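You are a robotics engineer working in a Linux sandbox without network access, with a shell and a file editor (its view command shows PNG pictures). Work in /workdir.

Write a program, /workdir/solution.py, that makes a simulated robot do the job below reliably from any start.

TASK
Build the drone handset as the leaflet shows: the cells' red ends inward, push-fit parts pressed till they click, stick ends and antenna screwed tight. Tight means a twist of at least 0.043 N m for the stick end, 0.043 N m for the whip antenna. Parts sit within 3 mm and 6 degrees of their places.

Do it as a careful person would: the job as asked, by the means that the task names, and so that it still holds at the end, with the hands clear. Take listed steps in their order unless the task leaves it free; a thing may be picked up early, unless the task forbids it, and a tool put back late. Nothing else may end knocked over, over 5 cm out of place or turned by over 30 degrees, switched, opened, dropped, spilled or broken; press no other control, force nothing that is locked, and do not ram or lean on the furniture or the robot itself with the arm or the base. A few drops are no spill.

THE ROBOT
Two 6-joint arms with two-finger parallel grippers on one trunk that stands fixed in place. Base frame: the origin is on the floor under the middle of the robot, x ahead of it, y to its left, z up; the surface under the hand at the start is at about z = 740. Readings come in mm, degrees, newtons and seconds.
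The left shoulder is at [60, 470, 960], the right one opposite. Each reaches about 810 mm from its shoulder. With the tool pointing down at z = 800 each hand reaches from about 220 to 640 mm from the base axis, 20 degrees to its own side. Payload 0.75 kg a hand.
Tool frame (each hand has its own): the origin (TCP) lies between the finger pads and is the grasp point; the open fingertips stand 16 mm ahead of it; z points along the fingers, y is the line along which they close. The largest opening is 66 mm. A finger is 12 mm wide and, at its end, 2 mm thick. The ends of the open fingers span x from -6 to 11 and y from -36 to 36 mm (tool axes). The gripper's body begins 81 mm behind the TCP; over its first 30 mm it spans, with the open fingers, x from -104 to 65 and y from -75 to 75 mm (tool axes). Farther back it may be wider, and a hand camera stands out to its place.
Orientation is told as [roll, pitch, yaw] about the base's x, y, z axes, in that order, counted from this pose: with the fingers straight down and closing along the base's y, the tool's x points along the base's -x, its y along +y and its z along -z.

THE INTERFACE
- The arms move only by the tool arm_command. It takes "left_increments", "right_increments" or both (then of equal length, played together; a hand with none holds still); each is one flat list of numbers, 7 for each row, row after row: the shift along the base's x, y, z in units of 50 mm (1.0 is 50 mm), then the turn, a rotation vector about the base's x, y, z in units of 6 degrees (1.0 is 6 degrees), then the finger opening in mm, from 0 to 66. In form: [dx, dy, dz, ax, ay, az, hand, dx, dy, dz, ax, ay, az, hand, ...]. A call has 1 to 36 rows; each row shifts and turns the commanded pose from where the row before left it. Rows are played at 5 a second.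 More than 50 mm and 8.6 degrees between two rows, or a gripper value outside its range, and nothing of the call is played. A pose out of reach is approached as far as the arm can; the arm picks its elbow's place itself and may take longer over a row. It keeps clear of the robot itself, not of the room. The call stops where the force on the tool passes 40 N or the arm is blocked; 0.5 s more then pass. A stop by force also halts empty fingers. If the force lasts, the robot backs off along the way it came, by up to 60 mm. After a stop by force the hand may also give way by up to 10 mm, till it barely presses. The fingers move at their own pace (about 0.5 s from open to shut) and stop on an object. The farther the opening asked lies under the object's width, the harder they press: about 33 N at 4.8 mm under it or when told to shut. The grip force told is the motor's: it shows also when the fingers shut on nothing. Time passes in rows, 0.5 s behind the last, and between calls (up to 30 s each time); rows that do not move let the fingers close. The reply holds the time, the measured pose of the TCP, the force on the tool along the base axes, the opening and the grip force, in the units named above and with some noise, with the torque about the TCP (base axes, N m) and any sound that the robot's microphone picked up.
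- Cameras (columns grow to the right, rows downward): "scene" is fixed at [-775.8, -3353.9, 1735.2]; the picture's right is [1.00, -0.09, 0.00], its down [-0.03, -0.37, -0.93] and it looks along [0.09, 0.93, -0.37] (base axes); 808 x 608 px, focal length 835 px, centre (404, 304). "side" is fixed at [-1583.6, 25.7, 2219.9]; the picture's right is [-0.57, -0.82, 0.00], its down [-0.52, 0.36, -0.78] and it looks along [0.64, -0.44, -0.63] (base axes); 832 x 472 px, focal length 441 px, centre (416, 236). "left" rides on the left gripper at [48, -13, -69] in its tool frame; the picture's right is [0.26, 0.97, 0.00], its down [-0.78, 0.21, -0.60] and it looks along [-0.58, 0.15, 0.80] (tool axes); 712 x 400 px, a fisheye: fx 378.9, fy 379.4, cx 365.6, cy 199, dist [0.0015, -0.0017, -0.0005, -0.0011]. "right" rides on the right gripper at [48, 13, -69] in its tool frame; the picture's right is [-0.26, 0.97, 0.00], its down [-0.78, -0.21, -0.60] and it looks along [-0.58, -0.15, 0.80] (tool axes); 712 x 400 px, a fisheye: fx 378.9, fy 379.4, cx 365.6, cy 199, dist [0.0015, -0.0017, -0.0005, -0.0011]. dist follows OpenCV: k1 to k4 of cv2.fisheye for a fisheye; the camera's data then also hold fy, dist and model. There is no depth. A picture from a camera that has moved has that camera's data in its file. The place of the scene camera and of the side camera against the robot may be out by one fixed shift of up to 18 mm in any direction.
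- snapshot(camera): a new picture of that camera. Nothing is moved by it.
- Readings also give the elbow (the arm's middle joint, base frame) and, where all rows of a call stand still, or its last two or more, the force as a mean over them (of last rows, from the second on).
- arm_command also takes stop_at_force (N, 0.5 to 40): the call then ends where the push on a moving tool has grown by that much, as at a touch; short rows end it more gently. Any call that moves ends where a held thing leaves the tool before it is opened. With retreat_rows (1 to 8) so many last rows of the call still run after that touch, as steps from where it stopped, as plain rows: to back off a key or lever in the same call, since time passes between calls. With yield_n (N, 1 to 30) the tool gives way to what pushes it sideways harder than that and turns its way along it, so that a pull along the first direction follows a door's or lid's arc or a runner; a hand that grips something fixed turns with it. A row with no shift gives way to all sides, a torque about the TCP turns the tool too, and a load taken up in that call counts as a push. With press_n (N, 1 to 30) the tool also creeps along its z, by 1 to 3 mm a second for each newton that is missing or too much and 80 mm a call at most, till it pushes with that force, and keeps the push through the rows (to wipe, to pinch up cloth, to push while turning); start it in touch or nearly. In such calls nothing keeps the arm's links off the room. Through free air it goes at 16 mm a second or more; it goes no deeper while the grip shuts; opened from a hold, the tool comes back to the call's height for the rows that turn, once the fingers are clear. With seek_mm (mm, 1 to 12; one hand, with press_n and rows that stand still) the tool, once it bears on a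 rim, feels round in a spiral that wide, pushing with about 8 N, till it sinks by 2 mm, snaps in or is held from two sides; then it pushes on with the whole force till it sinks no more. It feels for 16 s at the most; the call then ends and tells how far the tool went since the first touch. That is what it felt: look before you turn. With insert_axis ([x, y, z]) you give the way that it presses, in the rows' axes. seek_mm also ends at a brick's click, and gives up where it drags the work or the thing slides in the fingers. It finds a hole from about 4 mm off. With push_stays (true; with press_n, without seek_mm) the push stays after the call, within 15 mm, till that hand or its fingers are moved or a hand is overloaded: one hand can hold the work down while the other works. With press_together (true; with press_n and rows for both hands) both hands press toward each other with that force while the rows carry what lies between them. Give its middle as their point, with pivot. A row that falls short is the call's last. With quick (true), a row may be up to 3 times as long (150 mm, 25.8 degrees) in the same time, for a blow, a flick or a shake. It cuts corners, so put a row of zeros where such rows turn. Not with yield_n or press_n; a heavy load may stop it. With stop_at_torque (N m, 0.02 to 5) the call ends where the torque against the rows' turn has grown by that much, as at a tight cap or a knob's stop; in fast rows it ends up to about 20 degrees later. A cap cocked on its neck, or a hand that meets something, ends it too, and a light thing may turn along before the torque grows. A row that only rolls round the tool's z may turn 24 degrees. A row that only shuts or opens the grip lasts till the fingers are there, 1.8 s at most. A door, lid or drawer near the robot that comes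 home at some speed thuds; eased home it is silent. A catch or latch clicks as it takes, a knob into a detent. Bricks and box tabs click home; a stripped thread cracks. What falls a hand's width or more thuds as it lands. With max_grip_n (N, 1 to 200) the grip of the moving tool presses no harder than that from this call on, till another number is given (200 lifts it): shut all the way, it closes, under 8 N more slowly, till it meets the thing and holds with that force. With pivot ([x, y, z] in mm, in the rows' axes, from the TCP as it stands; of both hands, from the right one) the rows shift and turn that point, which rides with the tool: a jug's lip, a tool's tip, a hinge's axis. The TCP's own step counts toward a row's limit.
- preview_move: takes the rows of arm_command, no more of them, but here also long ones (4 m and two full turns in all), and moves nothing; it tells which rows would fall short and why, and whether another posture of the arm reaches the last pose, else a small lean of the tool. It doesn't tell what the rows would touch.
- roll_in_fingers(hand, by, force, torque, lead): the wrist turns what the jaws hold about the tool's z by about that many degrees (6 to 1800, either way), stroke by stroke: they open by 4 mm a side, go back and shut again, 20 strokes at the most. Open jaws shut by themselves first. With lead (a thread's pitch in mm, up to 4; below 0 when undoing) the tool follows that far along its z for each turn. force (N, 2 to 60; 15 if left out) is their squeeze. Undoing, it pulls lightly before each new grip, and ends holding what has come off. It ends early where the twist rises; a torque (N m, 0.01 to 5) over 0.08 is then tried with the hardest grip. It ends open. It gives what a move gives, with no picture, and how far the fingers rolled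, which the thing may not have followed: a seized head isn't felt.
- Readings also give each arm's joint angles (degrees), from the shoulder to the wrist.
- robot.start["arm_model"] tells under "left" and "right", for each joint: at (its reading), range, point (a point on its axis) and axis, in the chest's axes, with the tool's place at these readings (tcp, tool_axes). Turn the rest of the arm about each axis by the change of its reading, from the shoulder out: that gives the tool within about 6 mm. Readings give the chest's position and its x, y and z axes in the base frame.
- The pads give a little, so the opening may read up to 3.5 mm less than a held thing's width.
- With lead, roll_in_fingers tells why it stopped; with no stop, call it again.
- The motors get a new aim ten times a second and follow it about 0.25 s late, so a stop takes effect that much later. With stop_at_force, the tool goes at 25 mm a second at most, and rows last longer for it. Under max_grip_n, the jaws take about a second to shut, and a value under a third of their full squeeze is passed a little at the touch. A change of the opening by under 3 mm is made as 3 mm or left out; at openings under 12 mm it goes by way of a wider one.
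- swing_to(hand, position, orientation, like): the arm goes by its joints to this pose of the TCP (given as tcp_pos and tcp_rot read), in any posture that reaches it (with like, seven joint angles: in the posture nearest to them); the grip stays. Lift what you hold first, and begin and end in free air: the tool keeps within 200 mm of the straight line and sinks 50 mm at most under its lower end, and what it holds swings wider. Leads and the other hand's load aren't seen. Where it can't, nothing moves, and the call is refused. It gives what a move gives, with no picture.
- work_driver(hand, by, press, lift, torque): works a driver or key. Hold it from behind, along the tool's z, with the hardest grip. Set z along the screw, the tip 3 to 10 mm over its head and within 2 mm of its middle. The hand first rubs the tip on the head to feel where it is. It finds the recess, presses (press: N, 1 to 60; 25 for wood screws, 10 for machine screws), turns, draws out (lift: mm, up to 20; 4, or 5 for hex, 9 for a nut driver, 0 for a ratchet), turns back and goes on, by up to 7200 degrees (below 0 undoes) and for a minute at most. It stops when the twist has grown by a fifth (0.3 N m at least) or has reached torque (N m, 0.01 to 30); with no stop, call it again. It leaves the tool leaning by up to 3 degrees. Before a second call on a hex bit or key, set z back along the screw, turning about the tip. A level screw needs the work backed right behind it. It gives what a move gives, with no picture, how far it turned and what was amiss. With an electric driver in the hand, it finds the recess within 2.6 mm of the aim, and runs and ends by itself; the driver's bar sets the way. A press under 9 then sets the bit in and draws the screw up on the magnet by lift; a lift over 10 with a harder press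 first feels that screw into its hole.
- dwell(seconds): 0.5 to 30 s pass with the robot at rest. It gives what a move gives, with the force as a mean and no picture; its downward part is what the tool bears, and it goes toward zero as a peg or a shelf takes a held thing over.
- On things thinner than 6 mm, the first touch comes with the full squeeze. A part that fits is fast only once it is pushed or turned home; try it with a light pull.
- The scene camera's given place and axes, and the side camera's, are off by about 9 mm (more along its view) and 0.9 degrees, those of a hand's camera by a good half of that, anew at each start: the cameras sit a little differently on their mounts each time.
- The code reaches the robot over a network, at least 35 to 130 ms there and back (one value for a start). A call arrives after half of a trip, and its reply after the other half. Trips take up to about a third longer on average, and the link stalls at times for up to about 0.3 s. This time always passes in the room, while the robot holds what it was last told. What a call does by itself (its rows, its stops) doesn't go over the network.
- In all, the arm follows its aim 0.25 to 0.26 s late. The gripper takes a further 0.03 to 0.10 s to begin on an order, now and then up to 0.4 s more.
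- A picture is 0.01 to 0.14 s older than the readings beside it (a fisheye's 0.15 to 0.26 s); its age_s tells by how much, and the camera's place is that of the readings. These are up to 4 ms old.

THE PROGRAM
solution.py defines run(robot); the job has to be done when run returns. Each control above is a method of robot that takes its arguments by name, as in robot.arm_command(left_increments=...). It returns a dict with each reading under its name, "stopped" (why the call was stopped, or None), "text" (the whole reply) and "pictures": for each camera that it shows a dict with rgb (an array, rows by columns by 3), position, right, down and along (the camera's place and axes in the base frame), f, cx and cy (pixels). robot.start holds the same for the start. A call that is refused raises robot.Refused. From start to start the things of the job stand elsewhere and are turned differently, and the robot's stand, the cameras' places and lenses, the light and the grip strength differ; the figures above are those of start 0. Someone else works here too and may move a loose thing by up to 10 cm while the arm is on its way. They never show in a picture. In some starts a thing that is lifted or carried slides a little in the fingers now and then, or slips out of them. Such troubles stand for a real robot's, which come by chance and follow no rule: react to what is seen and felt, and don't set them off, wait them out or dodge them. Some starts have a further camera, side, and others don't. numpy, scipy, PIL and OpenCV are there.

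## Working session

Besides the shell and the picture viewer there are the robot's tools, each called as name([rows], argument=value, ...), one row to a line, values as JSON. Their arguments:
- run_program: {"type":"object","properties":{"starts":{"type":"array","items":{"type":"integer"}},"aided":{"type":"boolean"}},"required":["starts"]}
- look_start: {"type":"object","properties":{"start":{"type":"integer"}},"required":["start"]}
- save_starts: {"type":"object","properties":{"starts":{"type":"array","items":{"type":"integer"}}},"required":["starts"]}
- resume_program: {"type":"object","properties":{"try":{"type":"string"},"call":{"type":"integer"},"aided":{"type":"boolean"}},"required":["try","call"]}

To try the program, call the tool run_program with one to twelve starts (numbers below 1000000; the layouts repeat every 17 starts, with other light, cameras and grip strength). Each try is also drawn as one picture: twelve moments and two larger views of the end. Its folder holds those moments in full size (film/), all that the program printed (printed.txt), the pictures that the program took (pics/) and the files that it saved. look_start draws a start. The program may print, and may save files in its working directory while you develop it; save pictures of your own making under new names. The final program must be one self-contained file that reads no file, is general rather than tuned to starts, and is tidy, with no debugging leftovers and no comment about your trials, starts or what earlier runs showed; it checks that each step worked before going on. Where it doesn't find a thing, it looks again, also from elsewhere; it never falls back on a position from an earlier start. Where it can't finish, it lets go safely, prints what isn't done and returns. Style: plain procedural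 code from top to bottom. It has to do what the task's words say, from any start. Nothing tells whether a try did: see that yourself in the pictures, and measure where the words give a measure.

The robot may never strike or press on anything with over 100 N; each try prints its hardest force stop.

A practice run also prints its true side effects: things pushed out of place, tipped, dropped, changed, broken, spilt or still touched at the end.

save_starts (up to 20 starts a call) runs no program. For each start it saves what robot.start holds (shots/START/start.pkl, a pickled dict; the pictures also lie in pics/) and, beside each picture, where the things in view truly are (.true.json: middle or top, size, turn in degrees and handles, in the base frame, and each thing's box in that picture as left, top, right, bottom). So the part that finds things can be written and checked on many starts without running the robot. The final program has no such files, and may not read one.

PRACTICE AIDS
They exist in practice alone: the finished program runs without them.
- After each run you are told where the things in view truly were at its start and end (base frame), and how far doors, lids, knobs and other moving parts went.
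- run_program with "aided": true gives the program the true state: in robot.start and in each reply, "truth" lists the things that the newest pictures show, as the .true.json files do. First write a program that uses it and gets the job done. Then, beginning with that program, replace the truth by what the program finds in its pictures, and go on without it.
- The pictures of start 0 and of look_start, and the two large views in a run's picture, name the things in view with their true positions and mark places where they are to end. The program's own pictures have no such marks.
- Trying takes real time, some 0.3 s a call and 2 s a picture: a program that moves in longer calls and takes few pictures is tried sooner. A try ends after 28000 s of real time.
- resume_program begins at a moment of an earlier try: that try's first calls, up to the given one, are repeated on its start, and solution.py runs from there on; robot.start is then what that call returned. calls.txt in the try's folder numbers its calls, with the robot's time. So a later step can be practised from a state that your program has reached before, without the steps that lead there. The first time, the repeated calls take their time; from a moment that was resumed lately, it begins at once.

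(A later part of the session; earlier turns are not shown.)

run_program(starts=[107,108,109,110,111,112,114,116,117,118], aided=false)

```text
start 107: the program ran to its end; ended at 1911 s after 1166 calls; force stops 0; side effects: none; picture: runs/046_start107/film.png
truly, at the start (base frame, mm): main board middle [590.0, 298.0, 746.0], turned -3.0 degrees; round speaker middle [407.0, -189.0, 745.0], turned -96.0 degrees; round cell middle [629.0, -75.0, 749.0], turned -95.0 degrees; stick gimbal middle [398.0, 409.0, 763.0], turned -99.0 degrees; round cell middle [599.0, 76.0, 749.0], turned 87.0 degrees; stick gimbal middle [327.0, 201.0, 763.0], turned -180.0 degrees; radio module middle [393.0, -2.0, 747.0], turned 92.0 degrees; cooling fan middle [426.0, -275.0, 744.0], turned -91.0 degrees; display middle [489.0, -300.0, 750.0], turned -114.0 degrees; stick end middle [261.0, -212.0, 746.0], turned -167.0 degrees; trim knob middle [281.0, -27.0, 747.0], turned -73.0 degrees; stick end middle [573.0, 11.0, 746.0], turned 35.0 degrees; trim knob middle [316.0, -197.0, 747.0], turned -172.0 degrees; toggle switch middle [336.0, 26.0, 747.0], turned -178.0 degrees; toggle switch middle [556.0, -288.0, 747.0], turned 97.0 degrees; toggle switch middle [327.0, 71.0, 747.0], turned 151.0 degrees
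truly, at the end (base frame, mm): main board middle [448.0, 247.0, 752.0], turned -90.0 degrees; round cell middle [394.0, 300.0, 760.0], turned -90.0 degrees; stick gimbal middle [445.0, 192.0, 769.0], turned 180.0 degrees; stick gimbal middle [445.0, 302.0, 769.0], turned 179.0 degrees; display middle [432.0, 247.0, 765.0], turned 90.0 degrees; stick end middle [445.0, 302.0, 794.0], turned -69.0 degrees; trim knob middle [496.0, 222.0, 784.0], turned -89.0 degrees; stick end middle [445.0, 192.0, 794.0], turned -78.0 degrees; trim knob middle [496.0, 270.0, 784.0], turned 175.0 degrees; toggle switch middle [493.0, 172.0, 770.0], turned 90.0 degrees; toggle switch middle [494.0, 320.0, 770.0], turned 89.0 degrees; toggle switch middle [493.0, 197.0, 770.0], turned 180.0 degrees; toggle switch middle [494.0, 295.0, 770.0], turned 90.0 degrees; handset front shell middle [442.0, 247.0, 774.0], turned -91.0 degrees; whip antenna middle [499.0, 246.0, 815.0], turned -60.0 degrees; boxed camera middle [330.0, -418.0, 756.0], turned -90.0 degrees
The handset is built.

start 108: the program ran to its end; ended at 2050 s after 1208 calls; force stops 0; side effects: none; picture: runs/046_start108/film.png
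truly, at the start (base frame, mm): main board middle [351.0, 415.0, 746.0], turned -87.0 degrees; round speaker middle [305.0, -151.0, 745.0], turned 76.0 degrees; round cell middle [358.0, 289.0, 749.0], turned 16.0 degrees; stick gimbal middle [454.0, 487.0, 763.0], turned 93.0 degrees; round cell middle [361.0, -113.0, 749.0], turned 86.0 degrees; stick gimbal middle [350.0, 534.0, 763.0], turned 68.0 degrees; radio module middle [322.0, 92.0, 747.0], turned -177.0 degrees; cooling fan middle [393.0, -184.0, 744.0], turned 168.0 degrees; display middle [312.0, 184.0, 750.0], turned 157.0 degrees; stick end middle [512.0, -56.0, 746.0], turned 167.0 degrees; trim knob middle [282.0, 41.0, 747.0], turned 100.0 degrees; stick end middle [281.0, -24.0, 746.0], turned -132.0 degrees; trim knob middle [708.0, -203.0, 747.0], turned 163.0 degrees; toggle switch middle [640.0, -254.0, 747.0], turned 108.0 degrees; toggle switch middle [280.0, -96.0, 747.0], turned 75.0 degrees; toggle switch middle [343.0, 20.0, 749.0], turned 89.0 degrees
truly, at the end (base frame, mm): main board middle [446.0, 130.0, 752.0], turned -93.0 degrees; round cell middle [390.0, 79.0, 760.0], turned 87.0 degrees; stick gimbal middle [441.0, 75.0, 769.0], turned 87.0 degrees; round cell middle [394.0, 185.0, 760.0], turned -93.0 degrees; stick gimbal middle [446.0, 185.0, 769.0], turned -3.0 degrees; display middle [430.0, 131.0, 765.0], turned 87.0 degrees; stick end middle [446.0, 185.0, 794.0], turned 105.0 degrees; trim knob middle [493.0, 103.0, 784.0], turned 82.0 degrees; stick end middle [441.0, 75.0, 794.0], turned 1.0 degrees; trim knob middle [495.0, 151.0, 784.0], turned -140.0 degrees; toggle switch middle [496.0, 201.0, 770.0], turned 88.0 degrees; toggle switch middle [495.0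, 176.0, 770.0], turned -93.0 degrees; toggle switch middle [489.0, 53.0, 770.0], turned -2.0 degrees; toggle switch middle [490.0, 78.0, 770.0], turned -93.0 degrees; handset front shell middle [440.0, 130.0, 774.0], turned -93.0 degrees; whip antenna middle [497.0, 127.0, 815.0], turned -92.0 degrees
Trying again: the fingers did not close on the switch
Trying again: the switch is not where it was
Trying again: the fingers did not close on the switch
Trying again: the fingers did not close on the switch
Trying again: the fingers did not close on the switch
The handset is built.

start 109: the program ran to its end; ended at 1895 s after 1180 calls; force stops 0; side effects: none; picture: runs/046_start109/film.png
truly, at the start (base frame, mm): main board middle [394.0, 436.0, 746.0], turned -144.0 degrees; round speaker middle [273.0, -37.0, 745.0], turned 30.0 degrees; round cell middle [320.0, 149.0, 749.0], turned -119.0 degrees; stick gimbal middle [317.0, 53.0, 763.0], turned -159.0 degrees; round cell middle [403.0, -203.0, 749.0], turned -37.0 degrees; stick gimbal middle [346.0, 259.0, 763.0], turned 135.0 degrees; radio module middle [325.0, -197.0, 747.0], turned 167.0 degrees; cooling fan middle [363.0, -24.0, 744.0], turned -95.0 degrees; display middle [435.0, -285.0, 750.0], turned 35.0 degrees; stick end middle [655.0, 151.0, 746.0], turned -162.0 degrees; trim knob middle [745.0, -260.0, 747.0], turned 111.0 degrees; stick end middle [622.0, -61.0, 746.0], turned 104.0 degrees; trim knob middle [324.0, -46.0, 747.0], turned 142.0 degrees; toggle switch middle [316.0, -290.0, 747.0], turned -22.0 degrees; toggle switch middle [551.0, -131.0, 749.0], turned 137.0 degrees; toggle switch middle [543.0, -161.0, 749.0], turned -180.0 degrees
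truly, at the end (base frame, mm): main board middle [441.0, 154.0, 752.0], turned -92.0 degrees; stick gimbal middle [440.0, 209.0, 769.0], turned -92.0 degrees; round cell middle [389.0, 208.0, 760.0], turned -92.0 degrees; stick gimbal middle [437.0, 99.0, 769.0], turned 88.0 degrees; display middle [425.0, 154.0, 764.0], turned 88.0 degrees; stick end middle [440.0, 209.0, 794.0], turned -81.0 degrees; trim knob middle [490.0, 177.0, 784.0], turned -146.0 degrees; stick end middle [437.0, 99.0, 794.0], turned 116.0 degrees; trim knob middle [489.0, 129.0, 784.0], turned 155.0 degrees; toggle switch middle [489.0, 202.0, 770.0], turned -92.0 degrees; toggle switch middle [490.0, 227.0, 770.0], turned -92.0 degrees; toggle switch middle [485.0, 79.0, 770.0], turned -92.0 degrees; toggle switch middle [486.0, 104.0, 770.0], turned 178.0 degrees; handset front shell middle [435.0, 154.0, 774.0], turned -92.0 degrees; whip antenna middle [492.0, 152.0, 815.0], turned -90.0 degrees; boxed camera middle [330.0, -468.0, 756.0], turned -90.0 degrees
The handset is built.

start 110: the program ran to its end; ended at 2056 s after 1240 calls; force stops 0; side effects: none; picture: runs/046_start110/film.png
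truly, at the start (base frame, mm): main board middle [484.0, 489.0, 746.0], turned -10.0 degrees; round speaker middle [404.0, -274.0, 745.0], turned -100.0 degrees; round cell middle [416.0, 238.0, 749.0], turned 122.0 degrees; stick gimbal middle [434.0, 377.0, 763.0], turned 29.0 degrees; round cell middle [650.0, 112.0, 749.0], turned 28.0 degrees; stick gimbal middle [321.0, 418.0, 763.0], turned -80.0 degrees; radio module middle [380.0, 56.0, 747.0], turned -141.0 degrees; cooling fan middle [359.0, -50.0, 744.0], turned 0.0 degrees; display middle [349.0, -244.0, 750.0], turned 13.0 degrees; stick end middle [484.0, -207.0, 746.0], turned 154.0 degrees; trim knob middle [343.0, -307.0, 747.0], turned -19.0 degrees; stick end middle [628.0, -389.0, 746.0], turned 21.0 degrees; trim knob middle [388.0, -333.0, 747.0], turned -15.0 degrees; toggle switch middle [539.0, -366.0, 747.0], turned 33.0 degrees; toggle switch middle [684.0, -322.0, 747.0], turned -113.0 degrees; toggle switch middle [667.0, -160.0, 747.0], turned -65.0 degrees
truly, at the end (base frame, mm): main board middle [454.0, 234.0, 752.0], turned -91.0 degrees; round cell middle [399.0, 183.0, 760.0], turned 88.0 degrees; stick gimbal middle [453.0, 289.0, 769.0], turned -92.0 degrees; round cell middle [402.0, 289.0, 760.0], turned -91.0 degrees; stick gimbal middle [450.0, 179.0, 769.0], turned 178.0 degrees; display middle [438.0, 235.0, 765.0], turned 89.0 degrees; stick end middle [450.0, 179.0, 794.0], turned 22.0 degrees; trim knob middle [502.0, 209.0, 784.0], turned 132.0 degrees; stick end middle [453.0, 289.0, 794.0], turned -95.0 degrees; trim knob middle [503.0, 257.0, 784.0], turned -73.0 degrees; toggle switch middle [499.0, 184.0, 770.0], turned 179.0 degrees; toggle switch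 middle [502.0, 282.0, 770.0], turned 89.0 degrees; toggle switch middle [503.0, 307.0, 770.0], turned 88.0 degrees; toggle switch middle [498.0, 159.0, 770.0], turned -1.0 degrees; handset front shell middle [448.0, 234.0, 774.0], turned -92.0 degrees; whip antenna middle [505.0, 233.0, 815.0], turned -86.0 degrees
truly, parts that move: brown carton left bottom flap turns from 90 (shut) to 0 (open) degrees: 0 at the start, 0 to 0 on the way, 0 at the end
Trying again: the knob is not where it was
The handset is built.

start 111: the program ran to its end; ended at 2048 s after 1242 calls; force stops 0; side effects: none; picture: runs/046_start111/film.png
truly, at the start (base frame, mm): main board middle [539.0, 286.0, 746.0], turned 59.0 degrees; round speaker middle [441.0, -238.0, 745.0], turned -179.0 degrees; round cell middle [590.0, 92.0, 749.0], turned -171.0 degrees; stick gimbal middle [330.0, 53.0, 763.0], turned 13.0 degrees; round cell middle [599.0, 150.0, 749.0], turned -44.0 degrees; stick gimbal middle [377.0, 423.0, 763.0], turned -50.0 degrees; radio module middle [335.0, 137.0, 747.0], turned 57.0 degrees; cooling fan middle [446.0, -65.0, 744.0], turned -75.0 degrees; display middle [298.0, 188.0, 750.0], turned 1.0 degrees; stick end middle [429.0, -166.0, 746.0], turned 112.0 degrees; trim knob middle [300.0, -185.0, 747.0], turned 37.0 degrees; stick end middle [376.0, -193.0, 746.0], turned -142.0 degrees; trim knob middle [304.0, -234.0, 747.0], turned 48.0 degrees; toggle switch middle [363.0, -141.0, 747.0], turned -54.0 degrees; toggle switch middle [645.0, -188.0, 747.0], turned 80.0 degrees; toggle switch middle [301.0, -66.0, 747.0], turned -162.0 degrees
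truly, at the end (base frame, mm): main board middle [451.0, 169.0, 752.0], turned -90.0 degrees; round cell middle [397.0, 221.0, 760.0], turned -90.0 degrees; stick gimbal middle [448.0, 114.0, 769.0], turned 90.0 degrees; round cell middle [397.0, 116.0, 760.0], turned 90.0 degrees; stick gimbal middle [448.0, 224.0, 769.0], turned 0.0 degrees; display middle [435.0, 169.0, 765.0], turned 90.0 degrees; stick end middle [448.0, 224.0, 794.0], turned -177.0 degrees; trim knob middle [499.0, 145.0, 784.0], turned -7.0 degrees; stick end middle [448.0, 114.0, 794.0], turned -65.0 degrees; trim knob middle [499.0, 193.0, 784.0], turned -138.0 degrees; toggle switch middle [497.0, 95.0, 770.0], turned 1.0 degrees; toggle switch middle [497.0, 120.0, 770.0], turned 90.0 degrees; toggle switch middle [497.0, 218.0, 770.0], turned -90.0 degrees; toggle switch middle [497.0, 243.0, 770.0], turned 179.0 degrees; handset front shell middle [445.0, 169.0, 774.0], turned -90.0 degrees; whip antenna middle [502.0, 169.0, 815.0], turned -91.0 degrees
truly, parts that move: brown carton left bottom flap turns from 90 (shut) to 0 (open) degrees: 0 at the start, 0 to 0 on the way, 0 at the end
Trying again: the fingers did not close on the switch
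Trying again: the antenna is not where it was
The handset is built.

start 112: the program ran to its end; ended at 2200 s after 1277 calls; force stops 0; side effects: none; picture: runs/046_start112/film.png
truly, at the start (base frame, mm): main board middle [358.0, 376.0, 746.0], turned 175.0 degrees; round speaker middle [425.0, -246.0, 745.0], turned 118.0 degrees; round cell middle [386.0, 11.0, 749.0], turned -161.0 degrees; stick gimbal middle [385.0, 225.0, 763.0], turned -166.0 degrees; round cell middle [390.0, -52.0, 749.0], turned 16.0 degrees; stick gimbal middle [355.0, 120.0, 763.0], turned 6.0 degrees; radio module middle [524.0, -376.0, 747.0], turned 17.0 degrees; cooling fan middle [640.0, -46.0, 744.0], turned -30.0 degrees; display middle [339.0, -224.0, 750.0], turned -113.0 degrees; stick end middle [542.0, 212.0, 746.0], turned 135.0 degrees; stick end middle [401.0, 117.0, 746.0], turned 105.0 degrees; trim knob middle [597.0, -275.0, 748.0], turned -23.0 degrees; toggle switch middle [427.0, -191.0, 747.0], turned -164.0 degrees; toggle switch middle [334.0, -163.0, 747.0], turned -137.0 degrees; toggle switch middle [703.0, -305.0, 747.0], turned -121.0 degrees; toggle switch middle [430.0, -328.0, 747.0], turned 159.0 degrees
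truly, at the end (base frame, mm): main board middle [377.0, 179.0, 752.0], turned -90.0 degrees; stick gimbal middle [374.0, 124.0, 769.0], turned -1.0 degrees; round cell middle [324.0, 232.0, 760.0], turned -90.0 degrees; stick gimbal middle [374.0, 234.0, 769.0], turned 180.0 degrees; display middle [361.0, 179.0, 765.0], turned 90.0 degrees; stick end middle [374.0, 124.0, 794.0], turned -3.0 degrees; trim knob middle [425.0, 155.0, 784.0], turned -101.0 degrees; stick end middle [374.0, 234.0, 794.0], turned 39.0 degrees; trim knob middle [425.0, 203.0, 784.0], turned 160.0 degrees; toggle switch middle [423.0, 130.0, 770.0], turned 90.0 degrees; toggle switch middle [423.0, 253.0, 770.0], turned -90.0 degrees; toggle switch middle [423.0, 228.0, 770.0], turned 0.0 degrees; handset front shell middle [371.0, 179.0, 774.0], turned -90.0 degrees; whip antenna middle [428.0, 179.0, 815.0], turned -106.0 degrees; boxed camera middle [380.0, -468.0, 756.0], turned -90.0 degrees; boxed receiver middle [383.0, -386.0, 751.0], turned -93.0 degrees
Trying again: the stick end is not where it was
Trying again: a part slipped out of the fingers
The handset is built.

start 114: the program ran to its end; ended at 2266 s after 1361 calls; force stops 0; side effects: none; picture: runs/046_start114/film.png
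truly, at the start (base frame, mm): main board middle [325.0, 573.0, 746.0], turned 18.0 degrees; round speaker middle [303.0, -189.0, 745.0], turned 3.0 degrees; round cell middle [604.0, 9.0, 749.0], turned 169.0 degrees; stick gimbal middle [495.0, 273.0, 763.0], turned 132.0 degrees; round cell middle [560.0, -329.0, 749.0], turned 11.0 degrees; stick gimbal middle [495.0, 361.0, 763.0], turned -70.0 degrees; radio module middle [293.0, 125.0, 747.0], turned 39.0 degrees; cooling fan middle [406.0, -213.0, 744.0], turned -98.0 degrees; display middle [679.0, -176.0, 750.0], turned 179.0 degrees; stick end middle [437.0, -289.0, 746.0], turned 154.0 degrees; trim knob middle [410.0, -323.0, 747.0], turned -62.0 degrees; stick end middle [505.0, -20.0, 746.0], turned -122.0 degrees; trim knob middle [589.0, -191.0, 755.0], turned 30.0 degrees; toggle switch middle [595.0, 217.0, 747.0], turned 72.0 degrees; toggle switch middle [308.0, 37.0, 747.0], turned -41.0 degrees; toggle switch middle [614.0, 136.0, 747.0], turned -156.0 degrees
truly, at the end (base frame, mm): main board middle [412.0, 251.0, 752.0], turned -93.0 degrees; stick gimbal middle [406.0, 196.0, 769.0], turned 87.0 degrees; stick gimbal middle [411.0, 307.0, 769.0], turned -93.0 degrees; display middle [396.0, 252.0, 765.0], turned -93.0 degrees; stick end middle [411.0, 307.0, 794.0], turned -130.0 degrees; trim knob middle [461.0, 272.0, 784.0], turned 74.0 degrees; stick end middle [406.0, 196.0, 794.0], turned -121.0 degrees; trim knob middle [458.0, 224.0, 784.0], turned 102.0 degrees; toggle switch middle [453.0, 175.0, 770.0], turned 87.0 degrees; toggle switch middle [455.0, 200.0, 770.0], turned -3.0 degrees; toggle switch middle [460.0, 297.0, 770.0], turned -93.0 degrees; toggle switch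 middle [461.0, 322.0, 770.0], turned -93.0 degrees; handset front shell middle [405.0, 251.0, 774.0], turned -93.0 degrees; whip antenna middle [462.0, 248.0, 815.0], turned -100.0 degrees; boxed camera middle [330.0, -418.0, 756.0], turned -90.0 degrees; boxed motor middle [327.0, -502.0, 758.0], turned -91.0 degrees
truly, parts that move: brown carton left bottom flap turns from 90 (shut) to 0 (open) degrees: 0 at the start, 0 to 0 on the way, 0 at the end
Trying again: the gimbal is not where it was
Trying again: the knob did not go into its place
The handset is built.

start 116: the program ran to its end; ended at 2325 s after 1433 calls; force stops 0; side effects: none; picture: runs/046_start116/film.png
truly, at the start (base frame, mm): main board middle [333.0, 507.0, 746.0], turned 125.0 degrees; round speaker middle [321.0, -171.0, 745.0], turned -177.0 degrees; round cell middle [676.0, -279.0, 749.0], turned -88.0 degrees; stick gimbal middle [400.0, 277.0, 763.0], turned -113.0 degrees; round cell middle [313.0, 119.0, 749.0], turned -56.0 degrees; stick gimbal middle [320.0, 308.0, 763.0], turned 2.0 degrees; radio module middle [638.0, 71.0, 747.0], turned -159.0 degrees; cooling fan middle [336.0, -51.0, 744.0], turned 87.0 degrees; display middle [357.0, -260.0, 750.0], turned -101.0 degrees; stick end middle [258.0, -154.0, 746.0], turned -136.0 degrees; trim knob middle [365.0, -311.0, 747.0], turned 53.0 degrees; stick end middle [333.0, 9.0, 746.0], turned 75.0 degrees; trim knob middle [649.0, -161.0, 747.0], turned -126.0 degrees; toggle switch middle [624.0, -299.0, 747.0], turned 56.0 degrees; toggle switch middle [404.0, -181.0, 747.0], turned 2.0 degrees; toggle switch middle [624.0, -56.0, 747.0], turned 43.0 degrees
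truly, at the end (base frame, mm): main board middle [443.0, 123.0, 752.0], turned -92.0 degrees; stick gimbal middle [438.0, 69.0, 769.0], turned 178.0 degrees; round cell middle [387.0, 73.0, 760.0], turned 88.0 degrees; stick gimbal middle [442.0, 179.0, 769.0], turned -3.0 degrees; display middle [427.0, 124.0, 765.0], turned 88.0 degrees; stick end middle [438.0, 69.0, 794.0], turned 17.0 degrees; trim knob middle [490.0, 98.0, 784.0], turned -159.0 degrees; stick end middle [442.0, 179.0, 794.0], turned 116.0 degrees; trim knob middle [492.0, 146.0, 784.0], turned -82.0 degrees; toggle switch middle [492.0, 196.0, 770.0], turned 87.0 degrees; toggle switch middle [487.0, 73.0, 770.0], turned 89.0 degrees; toggle switch middle [491.0, 171.0, 770.0], turned 88.0 degrees; handset front shell middle [437.0, 124.0, 774.0], turned -92.0 degrees; whip antenna middle [494.0, 122.0, 815.0], turned -134.0 degrees; boxed camera middle [330.0, -468.0, 756.0], turned -90.0 degrees; boxed receiver middle [333.0, -386.0, 751.0], turned -93.0 degrees
Trying again: the fan did not go into its place
Trying again: a part slipped out of the fingers
Trying again: a part slipped out of the fingers
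Trying again: the front shell did not go into its place
The handset is built.

start 117: the program ran to its end; ended at 1239 s after 979 calls; force stops 0; side effects: none; picture: runs/046_start117/film.png
truly, at the start (base frame, mm): main board middle [332.0, 393.0, 746.0], turned 134.0 degrees; round speaker middle [603.0, -239.0, 745.0], turned 42.0 degrees; round cell middle [426.0, -191.0, 749.0], turned -95.0 degrees; stick gimbal middle [284.0, 23.0, 763.0], turned 119.0 degrees; round cell middle [590.0, 104.0, 749.0], turned 135.0 degrees; stick gimbal middle [344.0, 583.0, 763.0], turned 177.0 degrees; radio module middle [303.0, 150.0, 747.0], turned -84.0 degrees; cooling fan middle [424.0, -5.0, 744.0], turned 93.0 degrees; display middle [557.0, -315.0, 750.0], turned 163.0 degrees; stick end middle [312.0, -122.0, 746.0], turned 114.0 degrees; trim knob middle [687.0, -173.0, 747.0], turned 22.0 degrees; stick end middle [552.0, 14.0, 746.0], turned 118.0 degrees; trim knob middle [314.0, -170.0, 747.0], turned -35.0 degrees; toggle switch middle [330.0, 91.0, 747.0], turned -178.0 degrees; toggle switch middle [475.0, -325.0, 747.0], turned -160.0 degrees; toggle switch middle [363.0, -164.0, 747.0], turned -110.0 degrees
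truly, at the end (base frame, mm): main board middle [446.0, 249.0, 752.0], turned -90.0 degrees; round speaker middle [603.0, -239.0, 745.0], turned 42.0 degrees; round cell middle [426.0, -191.0, 749.0], turned -95.0 degrees; stick gimbal middle [345.0, 42.0, 763.0], turned 123.0 degrees; round cell middle [590.0, 104.0, 749.0], turned 135.0 degrees; stick gimbal middle [344.0, 583.0, 763.0], turned 177.0 degrees; radio module middle [303.0, 150.0, 747.0], turned -84.0 degrees; cooling fan middle [424.0, -5.0, 744.0], turned 93.0 degrees; display middle [386.0, 58.0, 753.0], turned -91.0 degrees; stick end middle [312.0, -122.0, 746.0], turned 114.0 degrees; trim knob middle [687.0, -173.0, 747.0], turned 22.0 degrees; stick end middle [561.0, 243.0, 746.0], turned 137.0 degrees; trim knob middle [314.0, -170.0, 747.0], turned -35.0 degrees; toggle switch middle [330.0, 91.0, 747.0], turned -178.0 degrees; toggle switch middle [475.0, -325.0, 747.0], turned -160.0 degrees; toggle switch middle [363.0, -164.0, 747.0], turned -110.0 degrees
Trying again: the display came down on something
Stopped: the display could not be fitted
Not fitted: display, radio module, fan, cell, cell, speaker, switch, switch, switch, switch, gimbal, gimbal, front shell, knob, knob, stick end, stick end, antenna

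start 118: the program ran to its end; ended at 2205 s after 1299 calls; force stops 0; side effects: none; picture: runs/046_start118/film.png
truly, at the start (base frame, mm): main board middle [358.0, 371.0, 746.0], turned 11.0 degrees; round speaker middle [284.0, 84.0, 745.0], turned -115.0 degrees; round cell middle [356.0, -84.0, 749.0], turned -12.0 degrees; stick gimbal middle [505.0, 391.0, 763.0], turned 23.0 degrees; round cell middle [601.0, 164.0, 749.0], turned 29.0 degrees; stick gimbal middle [352.0, 554.0, 763.0], turned -15.0 degrees; radio module middle [337.0, 176.0, 747.0], turned 49.0 degrees; cooling fan middle [369.0, 85.0, 744.0], turned -15.0 degrees; display middle [322.0, -172.0, 750.0], turned -72.0 degrees; stick end middle [400.0, -12.0, 750.0], turned -137.0 degrees; trim knob middle [277.0, -87.0, 747.0], turned -115.0 degrees; stick end middle [300.0, 300.0, 746.0], turned 47.0 degrees; trim knob middle [372.0, -134.0, 747.0], turned 85.0 degrees; toggle switch middle [644.0, -82.0, 747.0], turned 48.0 degrees; toggle switch middle [438.0, -148.0, 747.0], turned -121.0 degrees; toggle switch middle [644.0, -140.0, 747.0], turned -55.0 degrees
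truly, at the end (base frame, mm): main board middle [445.0, 228.0, 752.0], turned -89.0 degrees; round cell middle [390.0, 280.0, 760.0], turned -89.0 degrees; stick gimbal middle [441.0, 283.0, 769.0], turned -89.0 degrees; stick gimbal middle [443.0, 173.0, 769.0], turned -90.0 degrees; display middle [429.0, 228.0, 765.0], turned -89.0 degrees; stick end middle [443.0, 173.0, 794.0], turned -100.0 degrees; trim knob middle [494.0, 205.0, 784.0], turned 155.0 degrees; stick end middle [441.0, 283.0, 794.0], turned -43.0 degrees; trim knob middle [493.0, 253.0, 784.0], turned 57.0 degrees; toggle switch middle [492.0, 180.0, 770.0], turned 91.0 degrees; toggle switch middle [490.0, 278.0, 770.0], turned -179.0 degrees; toggle switch middle [490.0, 303.0, 770.0], turned 1.0 degrees; toggle switch middle [492.0, 155.0, 770.0], turned -90.0 degrees; handset front shell middle [439.0, 228.0, 774.0], turned -89.0 degrees; whip antenna middle [496.0, 229.0, 815.0], turned -112.0 degrees; boxed motor middle [327.0, -402.0, 758.0], turned -91.0 degrees
Trying again: the stick end came down on something
Trying again: the radio module is not where it was
Trying again: a part slipped out of the fingers
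Trying again: the fingers did not get round the front shell
Trying again: the fingers did not get round the front shell
Trying again: the front shell did not go into its place
The handset is built.
```

```bash
cd /workdir && ls runs/046_start117 runs/046_start117/film && ls runs/046_start117/pics | wc -l && head -c 1500 runs/046_start117/calls.txt; cat tr ts tq mont; sed -n 1,200p dev/harness.py
```

```text
runs/046_start117:
calls.txt
film
film.png
pics
printed.txt
solution.py

runs/046_start117/film:
00_0s.png
01_34s.png
02_69s.png
03_120s.png
04_209s.png
05_292s.png
06_385s.png
07_533s.png
08_737s.png
09_910s.png
10_1064s.png
11_1239s.png
906
1 0.8 s swing_to
2 1.6 s swing_to
3 2.9 s arm_command
4 3.0 s snapshot
5 5.1 s arm_command
6 5.2 s snapshot
7 6.7 s arm_command
8 6.7 s snapshot
9 8.8 s arm_command
10 8.8 s snapshot
11 11.3 s arm_command
12 13.7 s arm_command
13 13.8 s snapshot
14 15.6 s arm_command
15 15.6 s snapshot
16 17.4 s arm_command
17 17.4 s snapshot
18 19.2 s arm_command
19 19.3 s snapshot
20 21.1 s arm_command
21 21.1 s snapshot
22 22.8 s arm_command
23 22.8 s snapshot
24 24.8 s arm_command
25 24.8 s snapshot
26 26.6 s arm_command
27 26.7 s snapshot
28 28.3 s arm_command
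29 28.3 s snapshot
30 30.4 s arm_command
31 30.4 s snapshot
32 32.5 s arm_command
33 32.5 s snapshot
34 34.1 s arm_command
35 34.2 s snapshot
36 37.4 s arm_command
37 39.2 s arm_command
38 39.2 s snapshot
39 41.0 s arm_command
40 41.1 s snapshot
41 42.9 s arm_command
42 42.9 s snapshot
43 44.7 s arm_command
44 44.8 s snapshot
45 46.6 s arm_command
46 46.6 s snapshot
47 48.5 s arm_command
48 48.5 s snapshot
49 50.4 s arm_command
50 50.4 s snapshot
51 52.3 s arm_command
52 52.3 s snapshot
53 54.1 s arm_command
54 54.2 s snapshot
55 56.0 s arm_command
56 56.0 s snapshot
57 57.6 s arm_command
58 57.6 s snapshot
59 59.4 s arm_command
60 59.5 s snapshot
61 61.3 s arm_command
62 61.3 s snapshot
63 63.1 s arm_command
64 63.1 s snapshot
65 65.0 s arm_command
66 65.0 s snapshot
67 69.3 s arm_command
68 69.3 s snapshot
69 72.9 s arm_command
70 72.9 s snapshot
71 78.1 s arm_command
72 78.2 s snapshot
73 82.4 s arm_command
74 82.5 s snapshot
75#!/bin/bash
# usage: tr RUN [from] [to]
f=$(ls -d /workdir/runs/$1* | head -1)/trace.txt
awk -v a=${2:-0} -v b=${3:-99999} '{n=$1; gsub(/[\[\]]/,"",n); if (n+0>=a && n+0<=b) print}' $f | sed -e 's/ arm_//' -e 's/stops so far: [0-9]*, the hardest at [0-9]* N//' -e 's/, /,/g' -e 's/  */ /g' | cut -c1-${W:-230}
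#!/bin/bash
# summary of a trace
W=400 ./tr "$@" | grep -E "#|CHECK|click|crack|thud|stopped|roll" | grep -vE "# (enter|hover) |CHECKPOINT (held|done)" | sed -E -e "s/ [lr] [0-9]+ .* t [0-9.]+ / >> /" -e 's/\[ /[/g' -e 's/(\.) / /g' -e 's/-0 /0 /g' | cut -c1-${C:-170}
#!/bin/bash
W=500 ./tr "$@" | grep -v "^\[[0-9]*\] swin\|# lengths" | sed -e 's/\] [lr] [0-9]* \(.*\) F \[[^,]*,[^,]*,\([^]]*\)\] g \([0-9.]*\) [0-9.]* t [0-9.]*/] \1 Fz \2 g \3/' -e 's/head pan,tilt: \[[^]]*\]//' -e "s/,'insert_axis[^}]*//" | cut -c1-${C:-140}
#!/usr/bin/env python3
# mont RUN cols scale n n n ...  (crop around the middle with C=1)
import sys,glob,cv2,numpy as np,os
run,cols,sc=sys.argv[1],int(sys.argv[2]),float(sys.argv[3]);ims=[]
for n in sys.argv[4:]:
    r=run
    if ':' in n: r,n=n.split(':')
    im=cv2.imread(sorted(glob.glob(f'/workdir/runs/{r}*/dbg/{int(n):04d}_*'))[0])
    if os.environ.get('C'):
        w,h=map(int,os.environ['C'].split('x'));lab=im[:28,:w].copy();y=min(800-h,500-h//2);im=im[y:y+h,690-w//2:690+w//2].copy();im[:28]=lab
    ims.append(cv2.resize(im,None,fx=sc,fy=sc,interpolation=cv2.INTER_AREA))
while len(ims)%cols: ims.append(ims[0]*0)
cv2.imwrite('/tmp/m.jpg',np.vstack([np.hstack(ims[k:k+cols]) for k in range(0,len(ims),cols)]),[1,90])
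import os;os.environ["OMP_NUM_THREADS"]="1";os.environ["OPENBLAS_NUM_THREADS"]="1"
import resource,sys,glob,pickle,time,types,traceback,re
import numpy as np,cv2
cv2.setNumThreads(1)
np.set_printoptions(precision=2,suppress=True,linewidth=200)
def source(): return ''.join(open(f).read() for f in sorted(glob.glob('/workdir/src/*.py')))
def load(text=None):
    m=types.ModuleType('main');sys.modules['main']=m;exec(compile(text or source(),'main.py','exec'),m.__dict__);return m
class Spy:
    def __init__(s,robot,n=0):
        s.robot=robot;s.start=robot.start;s.Refused=robot.Refused;s.n=n;s.f=open('trace.txt','w',buffering=1);s.truth={};s.spent={};s.log=[];s.cap=7500;s.t0=time.time();s.note(robot.start);s.last=robot.start
    def note(s,r):
        if r.get('truth'): s.truth=r['truth']
    def say(s,*a): print(f'[{s.n}]',*a,file=s.f)
    def __getattr__(s,name):
        def call(**kw):
            if time.time()-s.t0>s.cap: raise RuntimeError('time cap')
            t=time.time();r=getattr(s.robot,name)(**kw);s.spent[name]=s.spent.get(name,0)+time.time()-t;s.n+=1;s.note(r)
            if name=='snapshot': s.rgb=r['pictures'][kw['camera']]['rgb'];return r
            s.log.append((s.n,name,kw,{k:v for k,v in r.items() if k not in('pictures','truth')}))
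            s.last=r;h=kw.get('hand') or ('right' if 'right_increments' in kw else 'left')
            extra=[l for l in r['text'].split('\n') if not re.match(r'(time|left_|right_|chest|left joints|right joints)',l)]
            rows=len(kw.get(h+'_increments',[]))//7
            s.say(' ',name[:4],h[0],rows,{k:v for k,v in kw.items() if 'incr' not in k and k!='hand'} or '',r[h+'_tcp_pos'],r[h+'_tcp_rot'],'F',r.get(h+'_mean force',r[h+'_ft_force']),'g',r[h+'_finger_gap'],r[h+'_grip_force'],'t',r['time'],r['stopped'] or '',' / '.join(extra))
            return r
        return call
def overlay(m,view,model,pose,name,label='',crop=True,im=None,**scene):
    e=m.outline(view,model,pose,**scene);s=2
    if im is None: im=cv2.resize((255*np.clip(view.image[...,::-1],0,1)**.8).astype(np.uint8),None,fx=s,fy=s,interpolation=cv2.INTER_CUBIC)
    if len(e.points):
        u=(m.project(m.apply(pose,e.points))+.5)*s-.5
        for p,n in zip(u,e.across):
            t=np.array([n[1],-n[0]])*.7;cv2.line(im,tuple(((p-t)*16).astype(int)),tuple(((p+t)*16).astype(int)),(255,0,255),1,cv2.LINE_AA,4)
    if name is None: return im
    im=im[::-1,::-1].copy();cv2.putText(im,label,(5,20),0,.7,(0,255,255),2);cv2.imwrite(name,im,[1,88])
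def pack(v):
    d=dict(vars(v));d.pop('hues',None);d['image']=(np.clip(v.image,0,1.59)*160).round().astype(np.uint8);return d
def unpack(m,d):
    v=m.Record(**d);v.image=d['image'].astype(np.float32)/160;v.hues=m.hues(cv2.GaussianBlur(v.image,(0,0),.8));return v
def instrument(m,spy,keep=True):
    os.makedirs('views',exist_ok=True);take=m.take_view
    def take_view(hand):
        v=take(hand);v.n=spy.n
        if keep: pickle.dump(dict(view=pack(v),arms=m.arms,table=m.world.table,shell=getattr(m.world,'shell',None),truth=spy.truth),open(f'views/{spy.n:04d}.pkl','wb'))
        return v
    m.take_view=take_view
def checkpoint(m,spy,name):
    w={k:v for k,v in vars(m.world).items() if k not in('robot','reading')}
    pickle.dump(dict(n=spy.n,world=w,arms=m.arms),open(f'cp_{name}.pkl','wb'));spy.say('CHECKPOINT',name)
def restore(m,robot,path):
    d=pickle.load(open(path,'rb'));spy=Spy(robot,d['n']);vars(m.world).update(d['world']);m.arms.update(d['arms']);m.world.robot=spy;vars(m.world).setdefault('clicks',0);m.note(robot.start)
    for a in m.arms.values(): a.holding=getattr(a,'holding',None)
    for k,v in dict(clutter=None,parts=[],reserved=[],rounds=0,clicks=0,failures=[],misses=[],doubts=[],goal=(None,None)).items(): vars(m.world).setdefault(k,v)
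    return spy
def extra(m,spy,path):
    m.m=m;m.spy=spy;m.overlay=overlay;m.truth_of=truth_of;exec(compile(open(path).read(),path,'exec'),m.__dict__)
def plot(grid,name,w=370,h=240):
    rows=[]
    for row in grid:
        ims=[]
        for x,Ys in row:
            im=np.full((h,w,3),255,np.uint8);Ys=np.array(Ys,float).reshape(len(x),-1);lo,hi=Ys.min(),Ys.max()+1e-9;x=np.array(x,float)
            for y,c in zip(Ys.T,((0,0,220),(0,160,0),(220,0,0),(0,0,0))):
                p=np.c_[40+(x-x.min())/np.ptp(x)*(w-50),h-15-(y-lo)/(hi-lo)*(h-25)].astype(np.int32);cv2.polylines(im,[p],False,c,1,cv2.LINE_AA)
                for q in p: cv2.circle(im,tuple(q),2,c,-1)
            for t,p in ((f'{hi:.2f}',(0,12)),(f'{lo:.2f}',(0,h-15)),(f'{x.min():.2f}',(40,h-2)),(f'{x.max():.2f}',(w-45,h-2))): cv2.putText(im,t,p,0,.4,(0,0,0))
            ims.append(im)
        rows.append(np.hstack(ims))
    cv2.imwrite(name,np.vstack(rows))
def debugging(m,spy):
    os.makedirs('dbg',exist_ok=True)
    def fmt(a): return np.round(a,1) if isinstance(a,np.ndarray) else round(a,2) if isinstance(a,float) else a
    def debug(tag,part,*a):
        if part is not None:
            view,found,*a=a;im=None
            if a and isinstance(a[0],tuple):
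                (model,shell,hidden),*a=a;im=overlay(m,view,model,shell.in_camera,None,hidden=hidden);a=[shell.score,*a]
            overlay(m,view,m.MODELS[part.kind],found.in_camera,f'dbg/{spy.n:04d}_{tag}.jpg',f'{spy.n} {part.kind} {found.score:.2f}',im=im);a=[part.kind,found.score,*a]
        if tag=='views': pickle.dump([pack(v) for v in a[0]],open('survey.pkl','wb'));checkpoint(m,spy,'cal');return
        if tag=='held': return
        if tag=='stray':
            part,views,choices,best=a;w={k:v for k,v in vars(m.world).items() if k not in('robot','reading')}
            pickle.dump(dict(part=part,views=[v.n for v in views],world=w,arms=m.arms,best=best,truth=spy.truth),open(f'stray_{spy.n}.pkl','wb'))
            a=[part.kind,[(round(float(p.edges),2),round(float(p.colours),2)) for p in sorted(choices,key=lambda p:-p.merit)[:3]],m.middle_of(best),best.pose[2,:3],best.flat,'TRUE',truth_of(m,spy,best)]
        if tag in('work','hand','close','done'): a=[*a,'TRUE',truth_of(m,spy,part)]
        spy.say('#',tag,*map(fmt,a))
    m.debug=debug
def truth_of(m,spy,part):
    T=[t for t in (spy.truth or []) if t['name'].endswith(part.kind) and 'centre' in t]
    h=[h for h,a in m.arms.items() if a.holding is part];c=(m.tool_pose(h[0])@part.in_hand)[:3,3] if h else part.pose[:3,3]
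    if not T: return ''
    t=min(T,key=lambda t:np.linalg.norm(np.array(t['centre'])-c));return ' '.join(str(int(v)) for v in (*t['centre'][:2],t['foot_top_z'][0],t['yaw'],t['tilt']))
def drive(robot,resume=None,upto=19,hook=None,skip=True):
    """resume: 'NNN_startS/name' of a checkpoint"""
    m=load();t0=time.time()
    if resume:
        run,name=resume.split('/');spy=restore(m,robot,f'/workdir/runs/{run}/cp_{name}.pkl')
    else: spy=Spy(robot);name='';m.begin(spy)
    instrument(m,spy);debugging(m,spy)
    if hook: hook(m,spy)
    try:
        if not name: m.get_ready()
        if name=='cal': m.take_stock([unpack(m,d) for d in pickle.load(open(f'/workdir/runs/{run}/survey.pkl','rb'))[:27]])
        if name:
            for h in m.HANDS: m.anchor(h)
        if name in('','cal'):
            spy.say('# parts',[(p.kind,round(float(p.merit),2),p.flat) for p in m.world.parts if p.merit<.5 or not p.flat],'missing',[k for k in m.KINDS if m.missing(k)]);checkpoint(m,spy,'stock')
        if name in('','cal','stock'): m.unstack();m.bring_shell();checkpoint(m,spy,'shell')
        first=sum(p.seat is not None for p in m.world.parts)
        for k in (range(first,upto) if isinstance(upto,int) else upto):
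            spy.say('# SEAT',k,m.SEATS[k].kind,'real',round(time.time()-t0))
            try:
                m.fill(m.SEATS[k])
            except m.Trouble as e:
                if not skip: raise
                spy.say('# SKIPPED',e);print('SKIPPED',e)
            checkpoint(m,spy,f'done{k}')
        if upto==19: m.withdraw()
    except Exception as e:
        spy.say('# END',repr(e));spy.say(traceback.format_exc()[-900:]);print('END',repr(e))
    pickle.dump(spy.log,open('log.pkl','wb'))
    print({k:round(v) for k,v in spy.spent.items()},'calls',spy.n,'sim',spy.last['time'],'real',round(time.time()-t0),'fitted',sum(p.seat is not None for p in m.world.parts),m.world.doubts,'rss',resource.getrusage(0).ru_maxrss//1024,'cpu',round(time.process_time()))

def drops(plan):
    """plan: {start-independent seat index: 'table'|'shell'}; opens the fingers once for each"""
    def hook(m,spy):
        rng=np.random.default_rng(int(abs(spy.start['left_tcp_pos'][0])*10));todo=dict(plan(rng));line_up=m.line_up
        spy.say('# drops',todo)
        def dropping(seat,goal):
            k=[i for i,s in enumerate(m.SEATS) if s is seat][0];how=todo.pop(k,None);part=m.arms['left'].holding
            if how:
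                if how=='shell':
                    pose=m.world.shell@m.shifted(goal,np.r_[rng.uniform(-14,14,2),0]);tall=max(s.starts[:,2].max() for s in m.handset_solids());pose[2,3]=m.world.table+tall+8
                    m.travel('left',pose@m.inv(part.in_hand))
                else: m.move('left',m.lifted('left',m.tool_pose('left'),15)@m.frame(rotation=-rng.uniform(0,35)*m.Y))
                spy.say('# FORCED DROP',how);m.move('left',gap=min(66,m.arms['left'].gap+25),pause=3);m.move('left',m.lifted('left',m.tool_pose('left'),25));m.move('left',gap=0,pause=4)
                m.release('left');raise m.Trouble('forced')
            return line_up(seat,goal)
        m.line_up=dropping
    return hook
```

View /workdir/runs/046_start117/film.png

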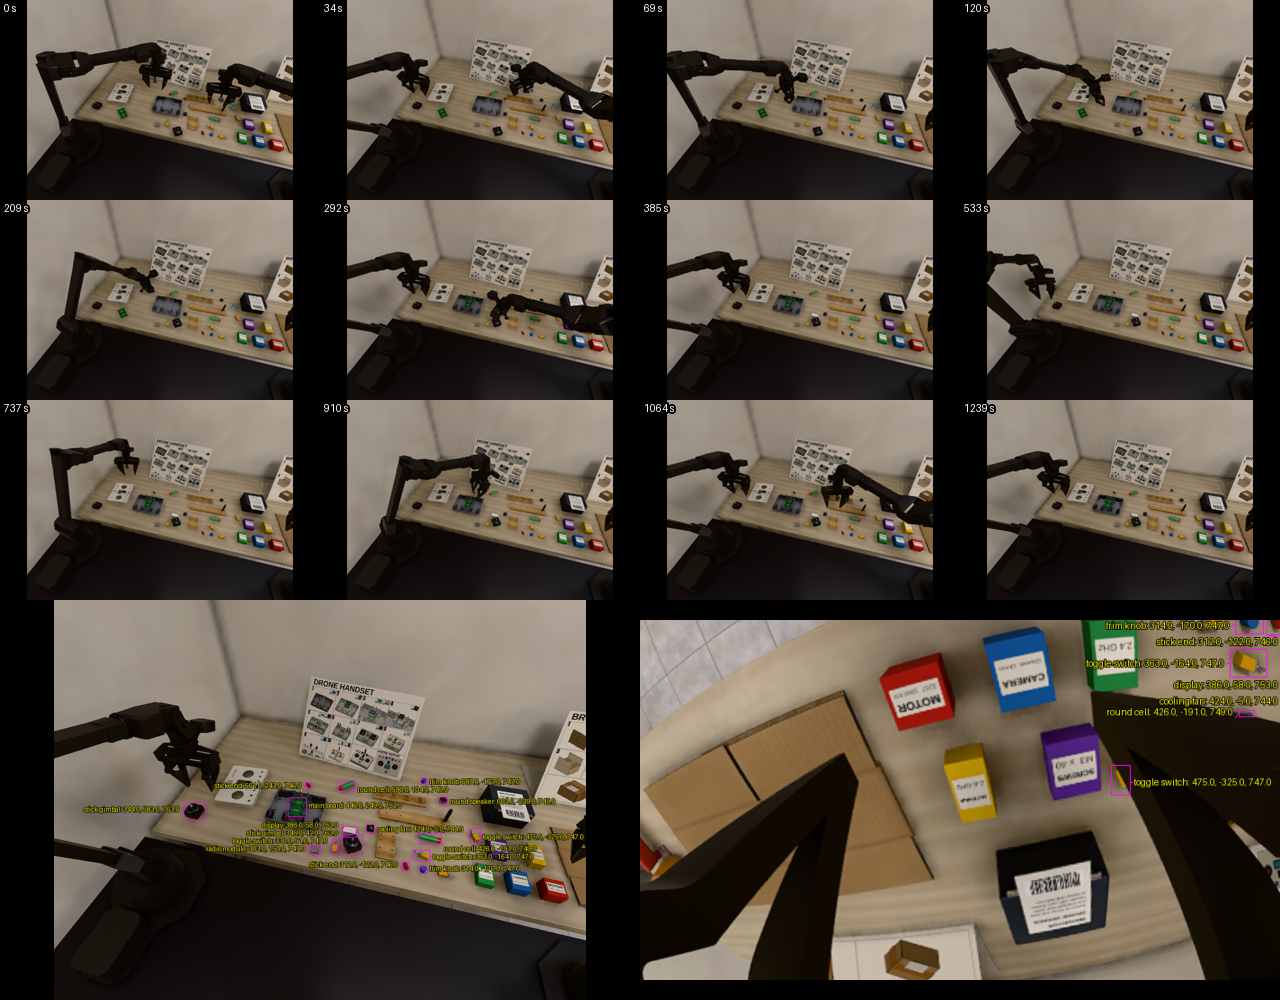

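```bash
cd /workdir && ls runs/046_start117/pics | grep png | sed -n 55,130p | tr '\n' ' '; echo; awk '$1>=150 && $1<=260' runs/046_start117/calls.txt | awk '{printf "%s:%s:%s ", $1,$2,substr($4,1,4)}'; sed -n 915,985p solution.py
```

```text
1022_left.png 1024_left.png 1026_left.png 1028_left.png 1030_left.png 1032_left.png 103_left.png 105_left.png 108_left.png 112_right.png 114_right.png 117_right.png 119_right.png 122_right.png 124_right.png 128_left.png 130_left.png 133_left.png 140_left.png 149_left.png 160_left.png 162_left.png 170_left.png 172_left.png 174_left.png 186_left.png 190_right.png 197_right.png 207_left.png 210_left.png 212_left.png 215_left.png 217_left.png 219_left.png 222_left.png 224_left.png 226_left.png 230_right.png 232_right.png 234_right.png 236_right.png 238_right.png 240_right.png 242_right.png 244_right.png 246_right.png 248_right.png 251_right.png 253_right.png 256_left.png 258_left.png 260_left.png 262_left.png 264_left.png 266_left.png 268_left.png 270_left.png 272_left.png 275_left.png 277_left.png 279_left.png 281_left.png 283_left.png 285_left.png 288_right.png 290_right.png 292_right.png 295_right.png 297_right.png 299_right.png 301_right.png 303_right.png 305_right.png 307_right.png 309_right.png 311_right.png 
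150:259.6:arm_ 151:260.5:arm_ 152:262.3:arm_ 153:264.0:arm_ 154:264.8:swin 155:266.0:arm_ 156:267.3:arm_ 157:268.7:arm_ 158:268.7:snap 159:272.6:arm_ 160:276.6:arm_ 161:276.6:snap 162:279.2:arm_ 163:280.2:arm_ 164:281.5:arm_ 165:282.5:arm_ 166:283.8:arm_ 167:285.8:arm_ 168:285.8:snap 169:292.1:arm_ 170:294.3:arm_ 171:295.6:arm_ 172:296.4:swin 173:297.6:arm_ 174:299.0:arm_ 175:303.0:arm_ 176:306.6:arm_ 177:306.7:snap 178:308.9:arm_ 179:308.9:snap 180:311.0:arm_ 181:311.0:snap 182:336.4:arm_ 183:336.5:snap 184:338.7:arm_ 185:338.8:snap 186:340.8:arm_ 187:340.9:snap 188:362.5:arm_ 189:362.5:snap 190:364.8:arm_ 191:364.8:snap 192:366.9:arm_ 193:366.9:snap 194:385.1:arm_ 195:387.7:arm_ 196:387.7:snap 197:389.5:arm_ 198:389.5:snap 199:391.3:arm_ 200:391.6:snap 201:393.4:arm_ 202:393.4:snap 203:395.2:arm_ 204:395.3:snap 205:396.9:arm_ 206:396.9:snap 207:398.7:arm_ 208:398.8:snap 209:400.5:arm_ 210:400.6:snap 211:402.4:arm_ 212:402.4:snap 213:404.2:arm_ 214:404.2:snap 215:405.8:arm_ 216:405.9:snap 217:407.4:arm_ 218:407.5:snap 219:410.5:arm_ 220:412.3:arm_ 221:412.4:snap 222:414.2:arm_ 223:414.2:snap 224:416.0:arm_ 225:416.0:snap 226:417.8:arm_ 227:417.9:snap 228:419.6:arm_ 229:419.7:snap 230:421.5:arm_ 231:421.5:snap 232:423.3:arm_ 233:423.4:snap 234:425.1:arm_ 235:425.2:snap 236:427.0:arm_ 237:427.0:snap 238:428.8:arm_ 239:428.9:snap 240:430.7:arm_ 241:430.7:snap 242:432.6:arm_ 243:432.6:snap 244:434.4:arm_ 245:434.5:snap 246:436.3:arm_ 247:436.3:snap 248:438.1:arm_ 249:438.1:snap 250:445.9:arm_ 251:447.7:arm_ 252:447.7:snap 253:449.5:arm_ 254:449.6:snap 255:451.4:arm_ 256:451.4:snap 257:453.2:arm_ 258:453.2:snap 259:455.0:arm_ 260:455.1:snap         target = world.shell[:3, 3] + 10 * Z
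        poses = [looking(hand, target, distance, heading(target - shoulder(hand)) + swing, elevation, roll)
                 for distance in range(nearest, 420, 20)]
        poses = [pose for pose in poses if reachable(hand, pose, 3) and pose[2, 3] > world.table + 105]
        if not poses:
            continue
        move(hand, poses[0]) if count else travel(hand, poses[0])
        sighting = sight_shell(take_view(hand), 40 if count < 3 else 10, (-4, 0, 4) if count < 3 else (0,))
        if sighting:
            count += 1
            sightings.append(sighting)
            adjust(sightings)
    if count < 2:
        raise Trouble("the back shell was not seen well enough to calibrate the %s arm" % hand)


# ---------------------------------------------------------------- survey

def on_plane(view, pixels, height):
    """Where the rays of these pixels meet the level plane that high above the table."""
    camera = camera_pose(view)
    directions = rays(np.asarray(pixels, float)) @ camera[:3, :3].T
    drop = np.minimum(directions[..., 2:], -0.05)
    return camera[:3, 3] + directions * (world.table + height - camera[2, 3]) / drop


def survey_poses(hand, shift=0):
    """Tool poses from which the camera sees this arm's half of the table."""
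    columns = (560, 420, 280, 150, 30) if hand == "left" else (-340, -220, -100, 0)
    poses = []
    for x, distance, elevation, ys in ((320, 270, 74, columns), (470, 270, 70, columns[::-1]), (630, 310, 54, columns)):
        for y in ys:
            target = np.array([x + shift, y + shift, world.table])
            choices = [looking(hand, target, distance, 0.6 * heading(target - shoulder(hand)) + shift, elevation - less)
                       for less in range(0, 20, 4)]
            poses += [pose for pose in choices if reachable(hand, pose, 2)][:1]
    return poses


def look_round(hand, shift=0):
    """Pictures of this arm's half of the table."""
    views = []
    for pose in survey_poses(hand, shift):
        move(hand, pose, gap=OPEN) if views else travel(hand, pose, OPEN)
        views.append(take_view(hand))
    return views


def look_about(place):
    """Pictures of the table round a place, from three sides."""
    hand, target, views = "left" if place[1] > -40 else "right", np.r_[place[:2], world.table], []
    for swing, elevation in ((40, 60), (0, 70), (-40, 60)):
        poses = [looking(hand, target, distance, heading(target - shoulder(hand)) + swing, elevation - less)
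                 for distance in (230, 270, 320, 380) for less in range(0, 36, 6)]
        for pose in [pose for pose in poses if reachable(hand, pose, 2)][:1]:
            travel(hand, pose, OPEN)
            views.append(take_view(hand))
    if not views:
        raise Trouble("a place on the table could not be looked at")
    return views


def find_shell(views):
    """Finds the back shell as a large grey patch that its model fits; gives a sighting of it, or None."""
    patches = []
    for view in views:
        red, green, blue = cv2.split(cv2.GaussianBlur(view.image, (0, 0), 2))
        grey = view.free & (blue > 0.9 * red) & (blue < 1.5 * red) & (green < 1.3 * red) & (green > 0.1) & (green < 0.55)
        grey = cv2.morphologyEx(grey.astype(np.uint8), cv2.MORPH_CLOSE, np.ones((15, 15)))
        for contour in cv2.findContours(grey, cv2.RETR_EXTERNAL, cv2.CHAIN_APPROX_SIMPLE)[0]:
            centre, sides, slant = cv2.minAreaRect(on_plane(view, contour[:, 0], 15)[:, :2].astype(np.float32))
```

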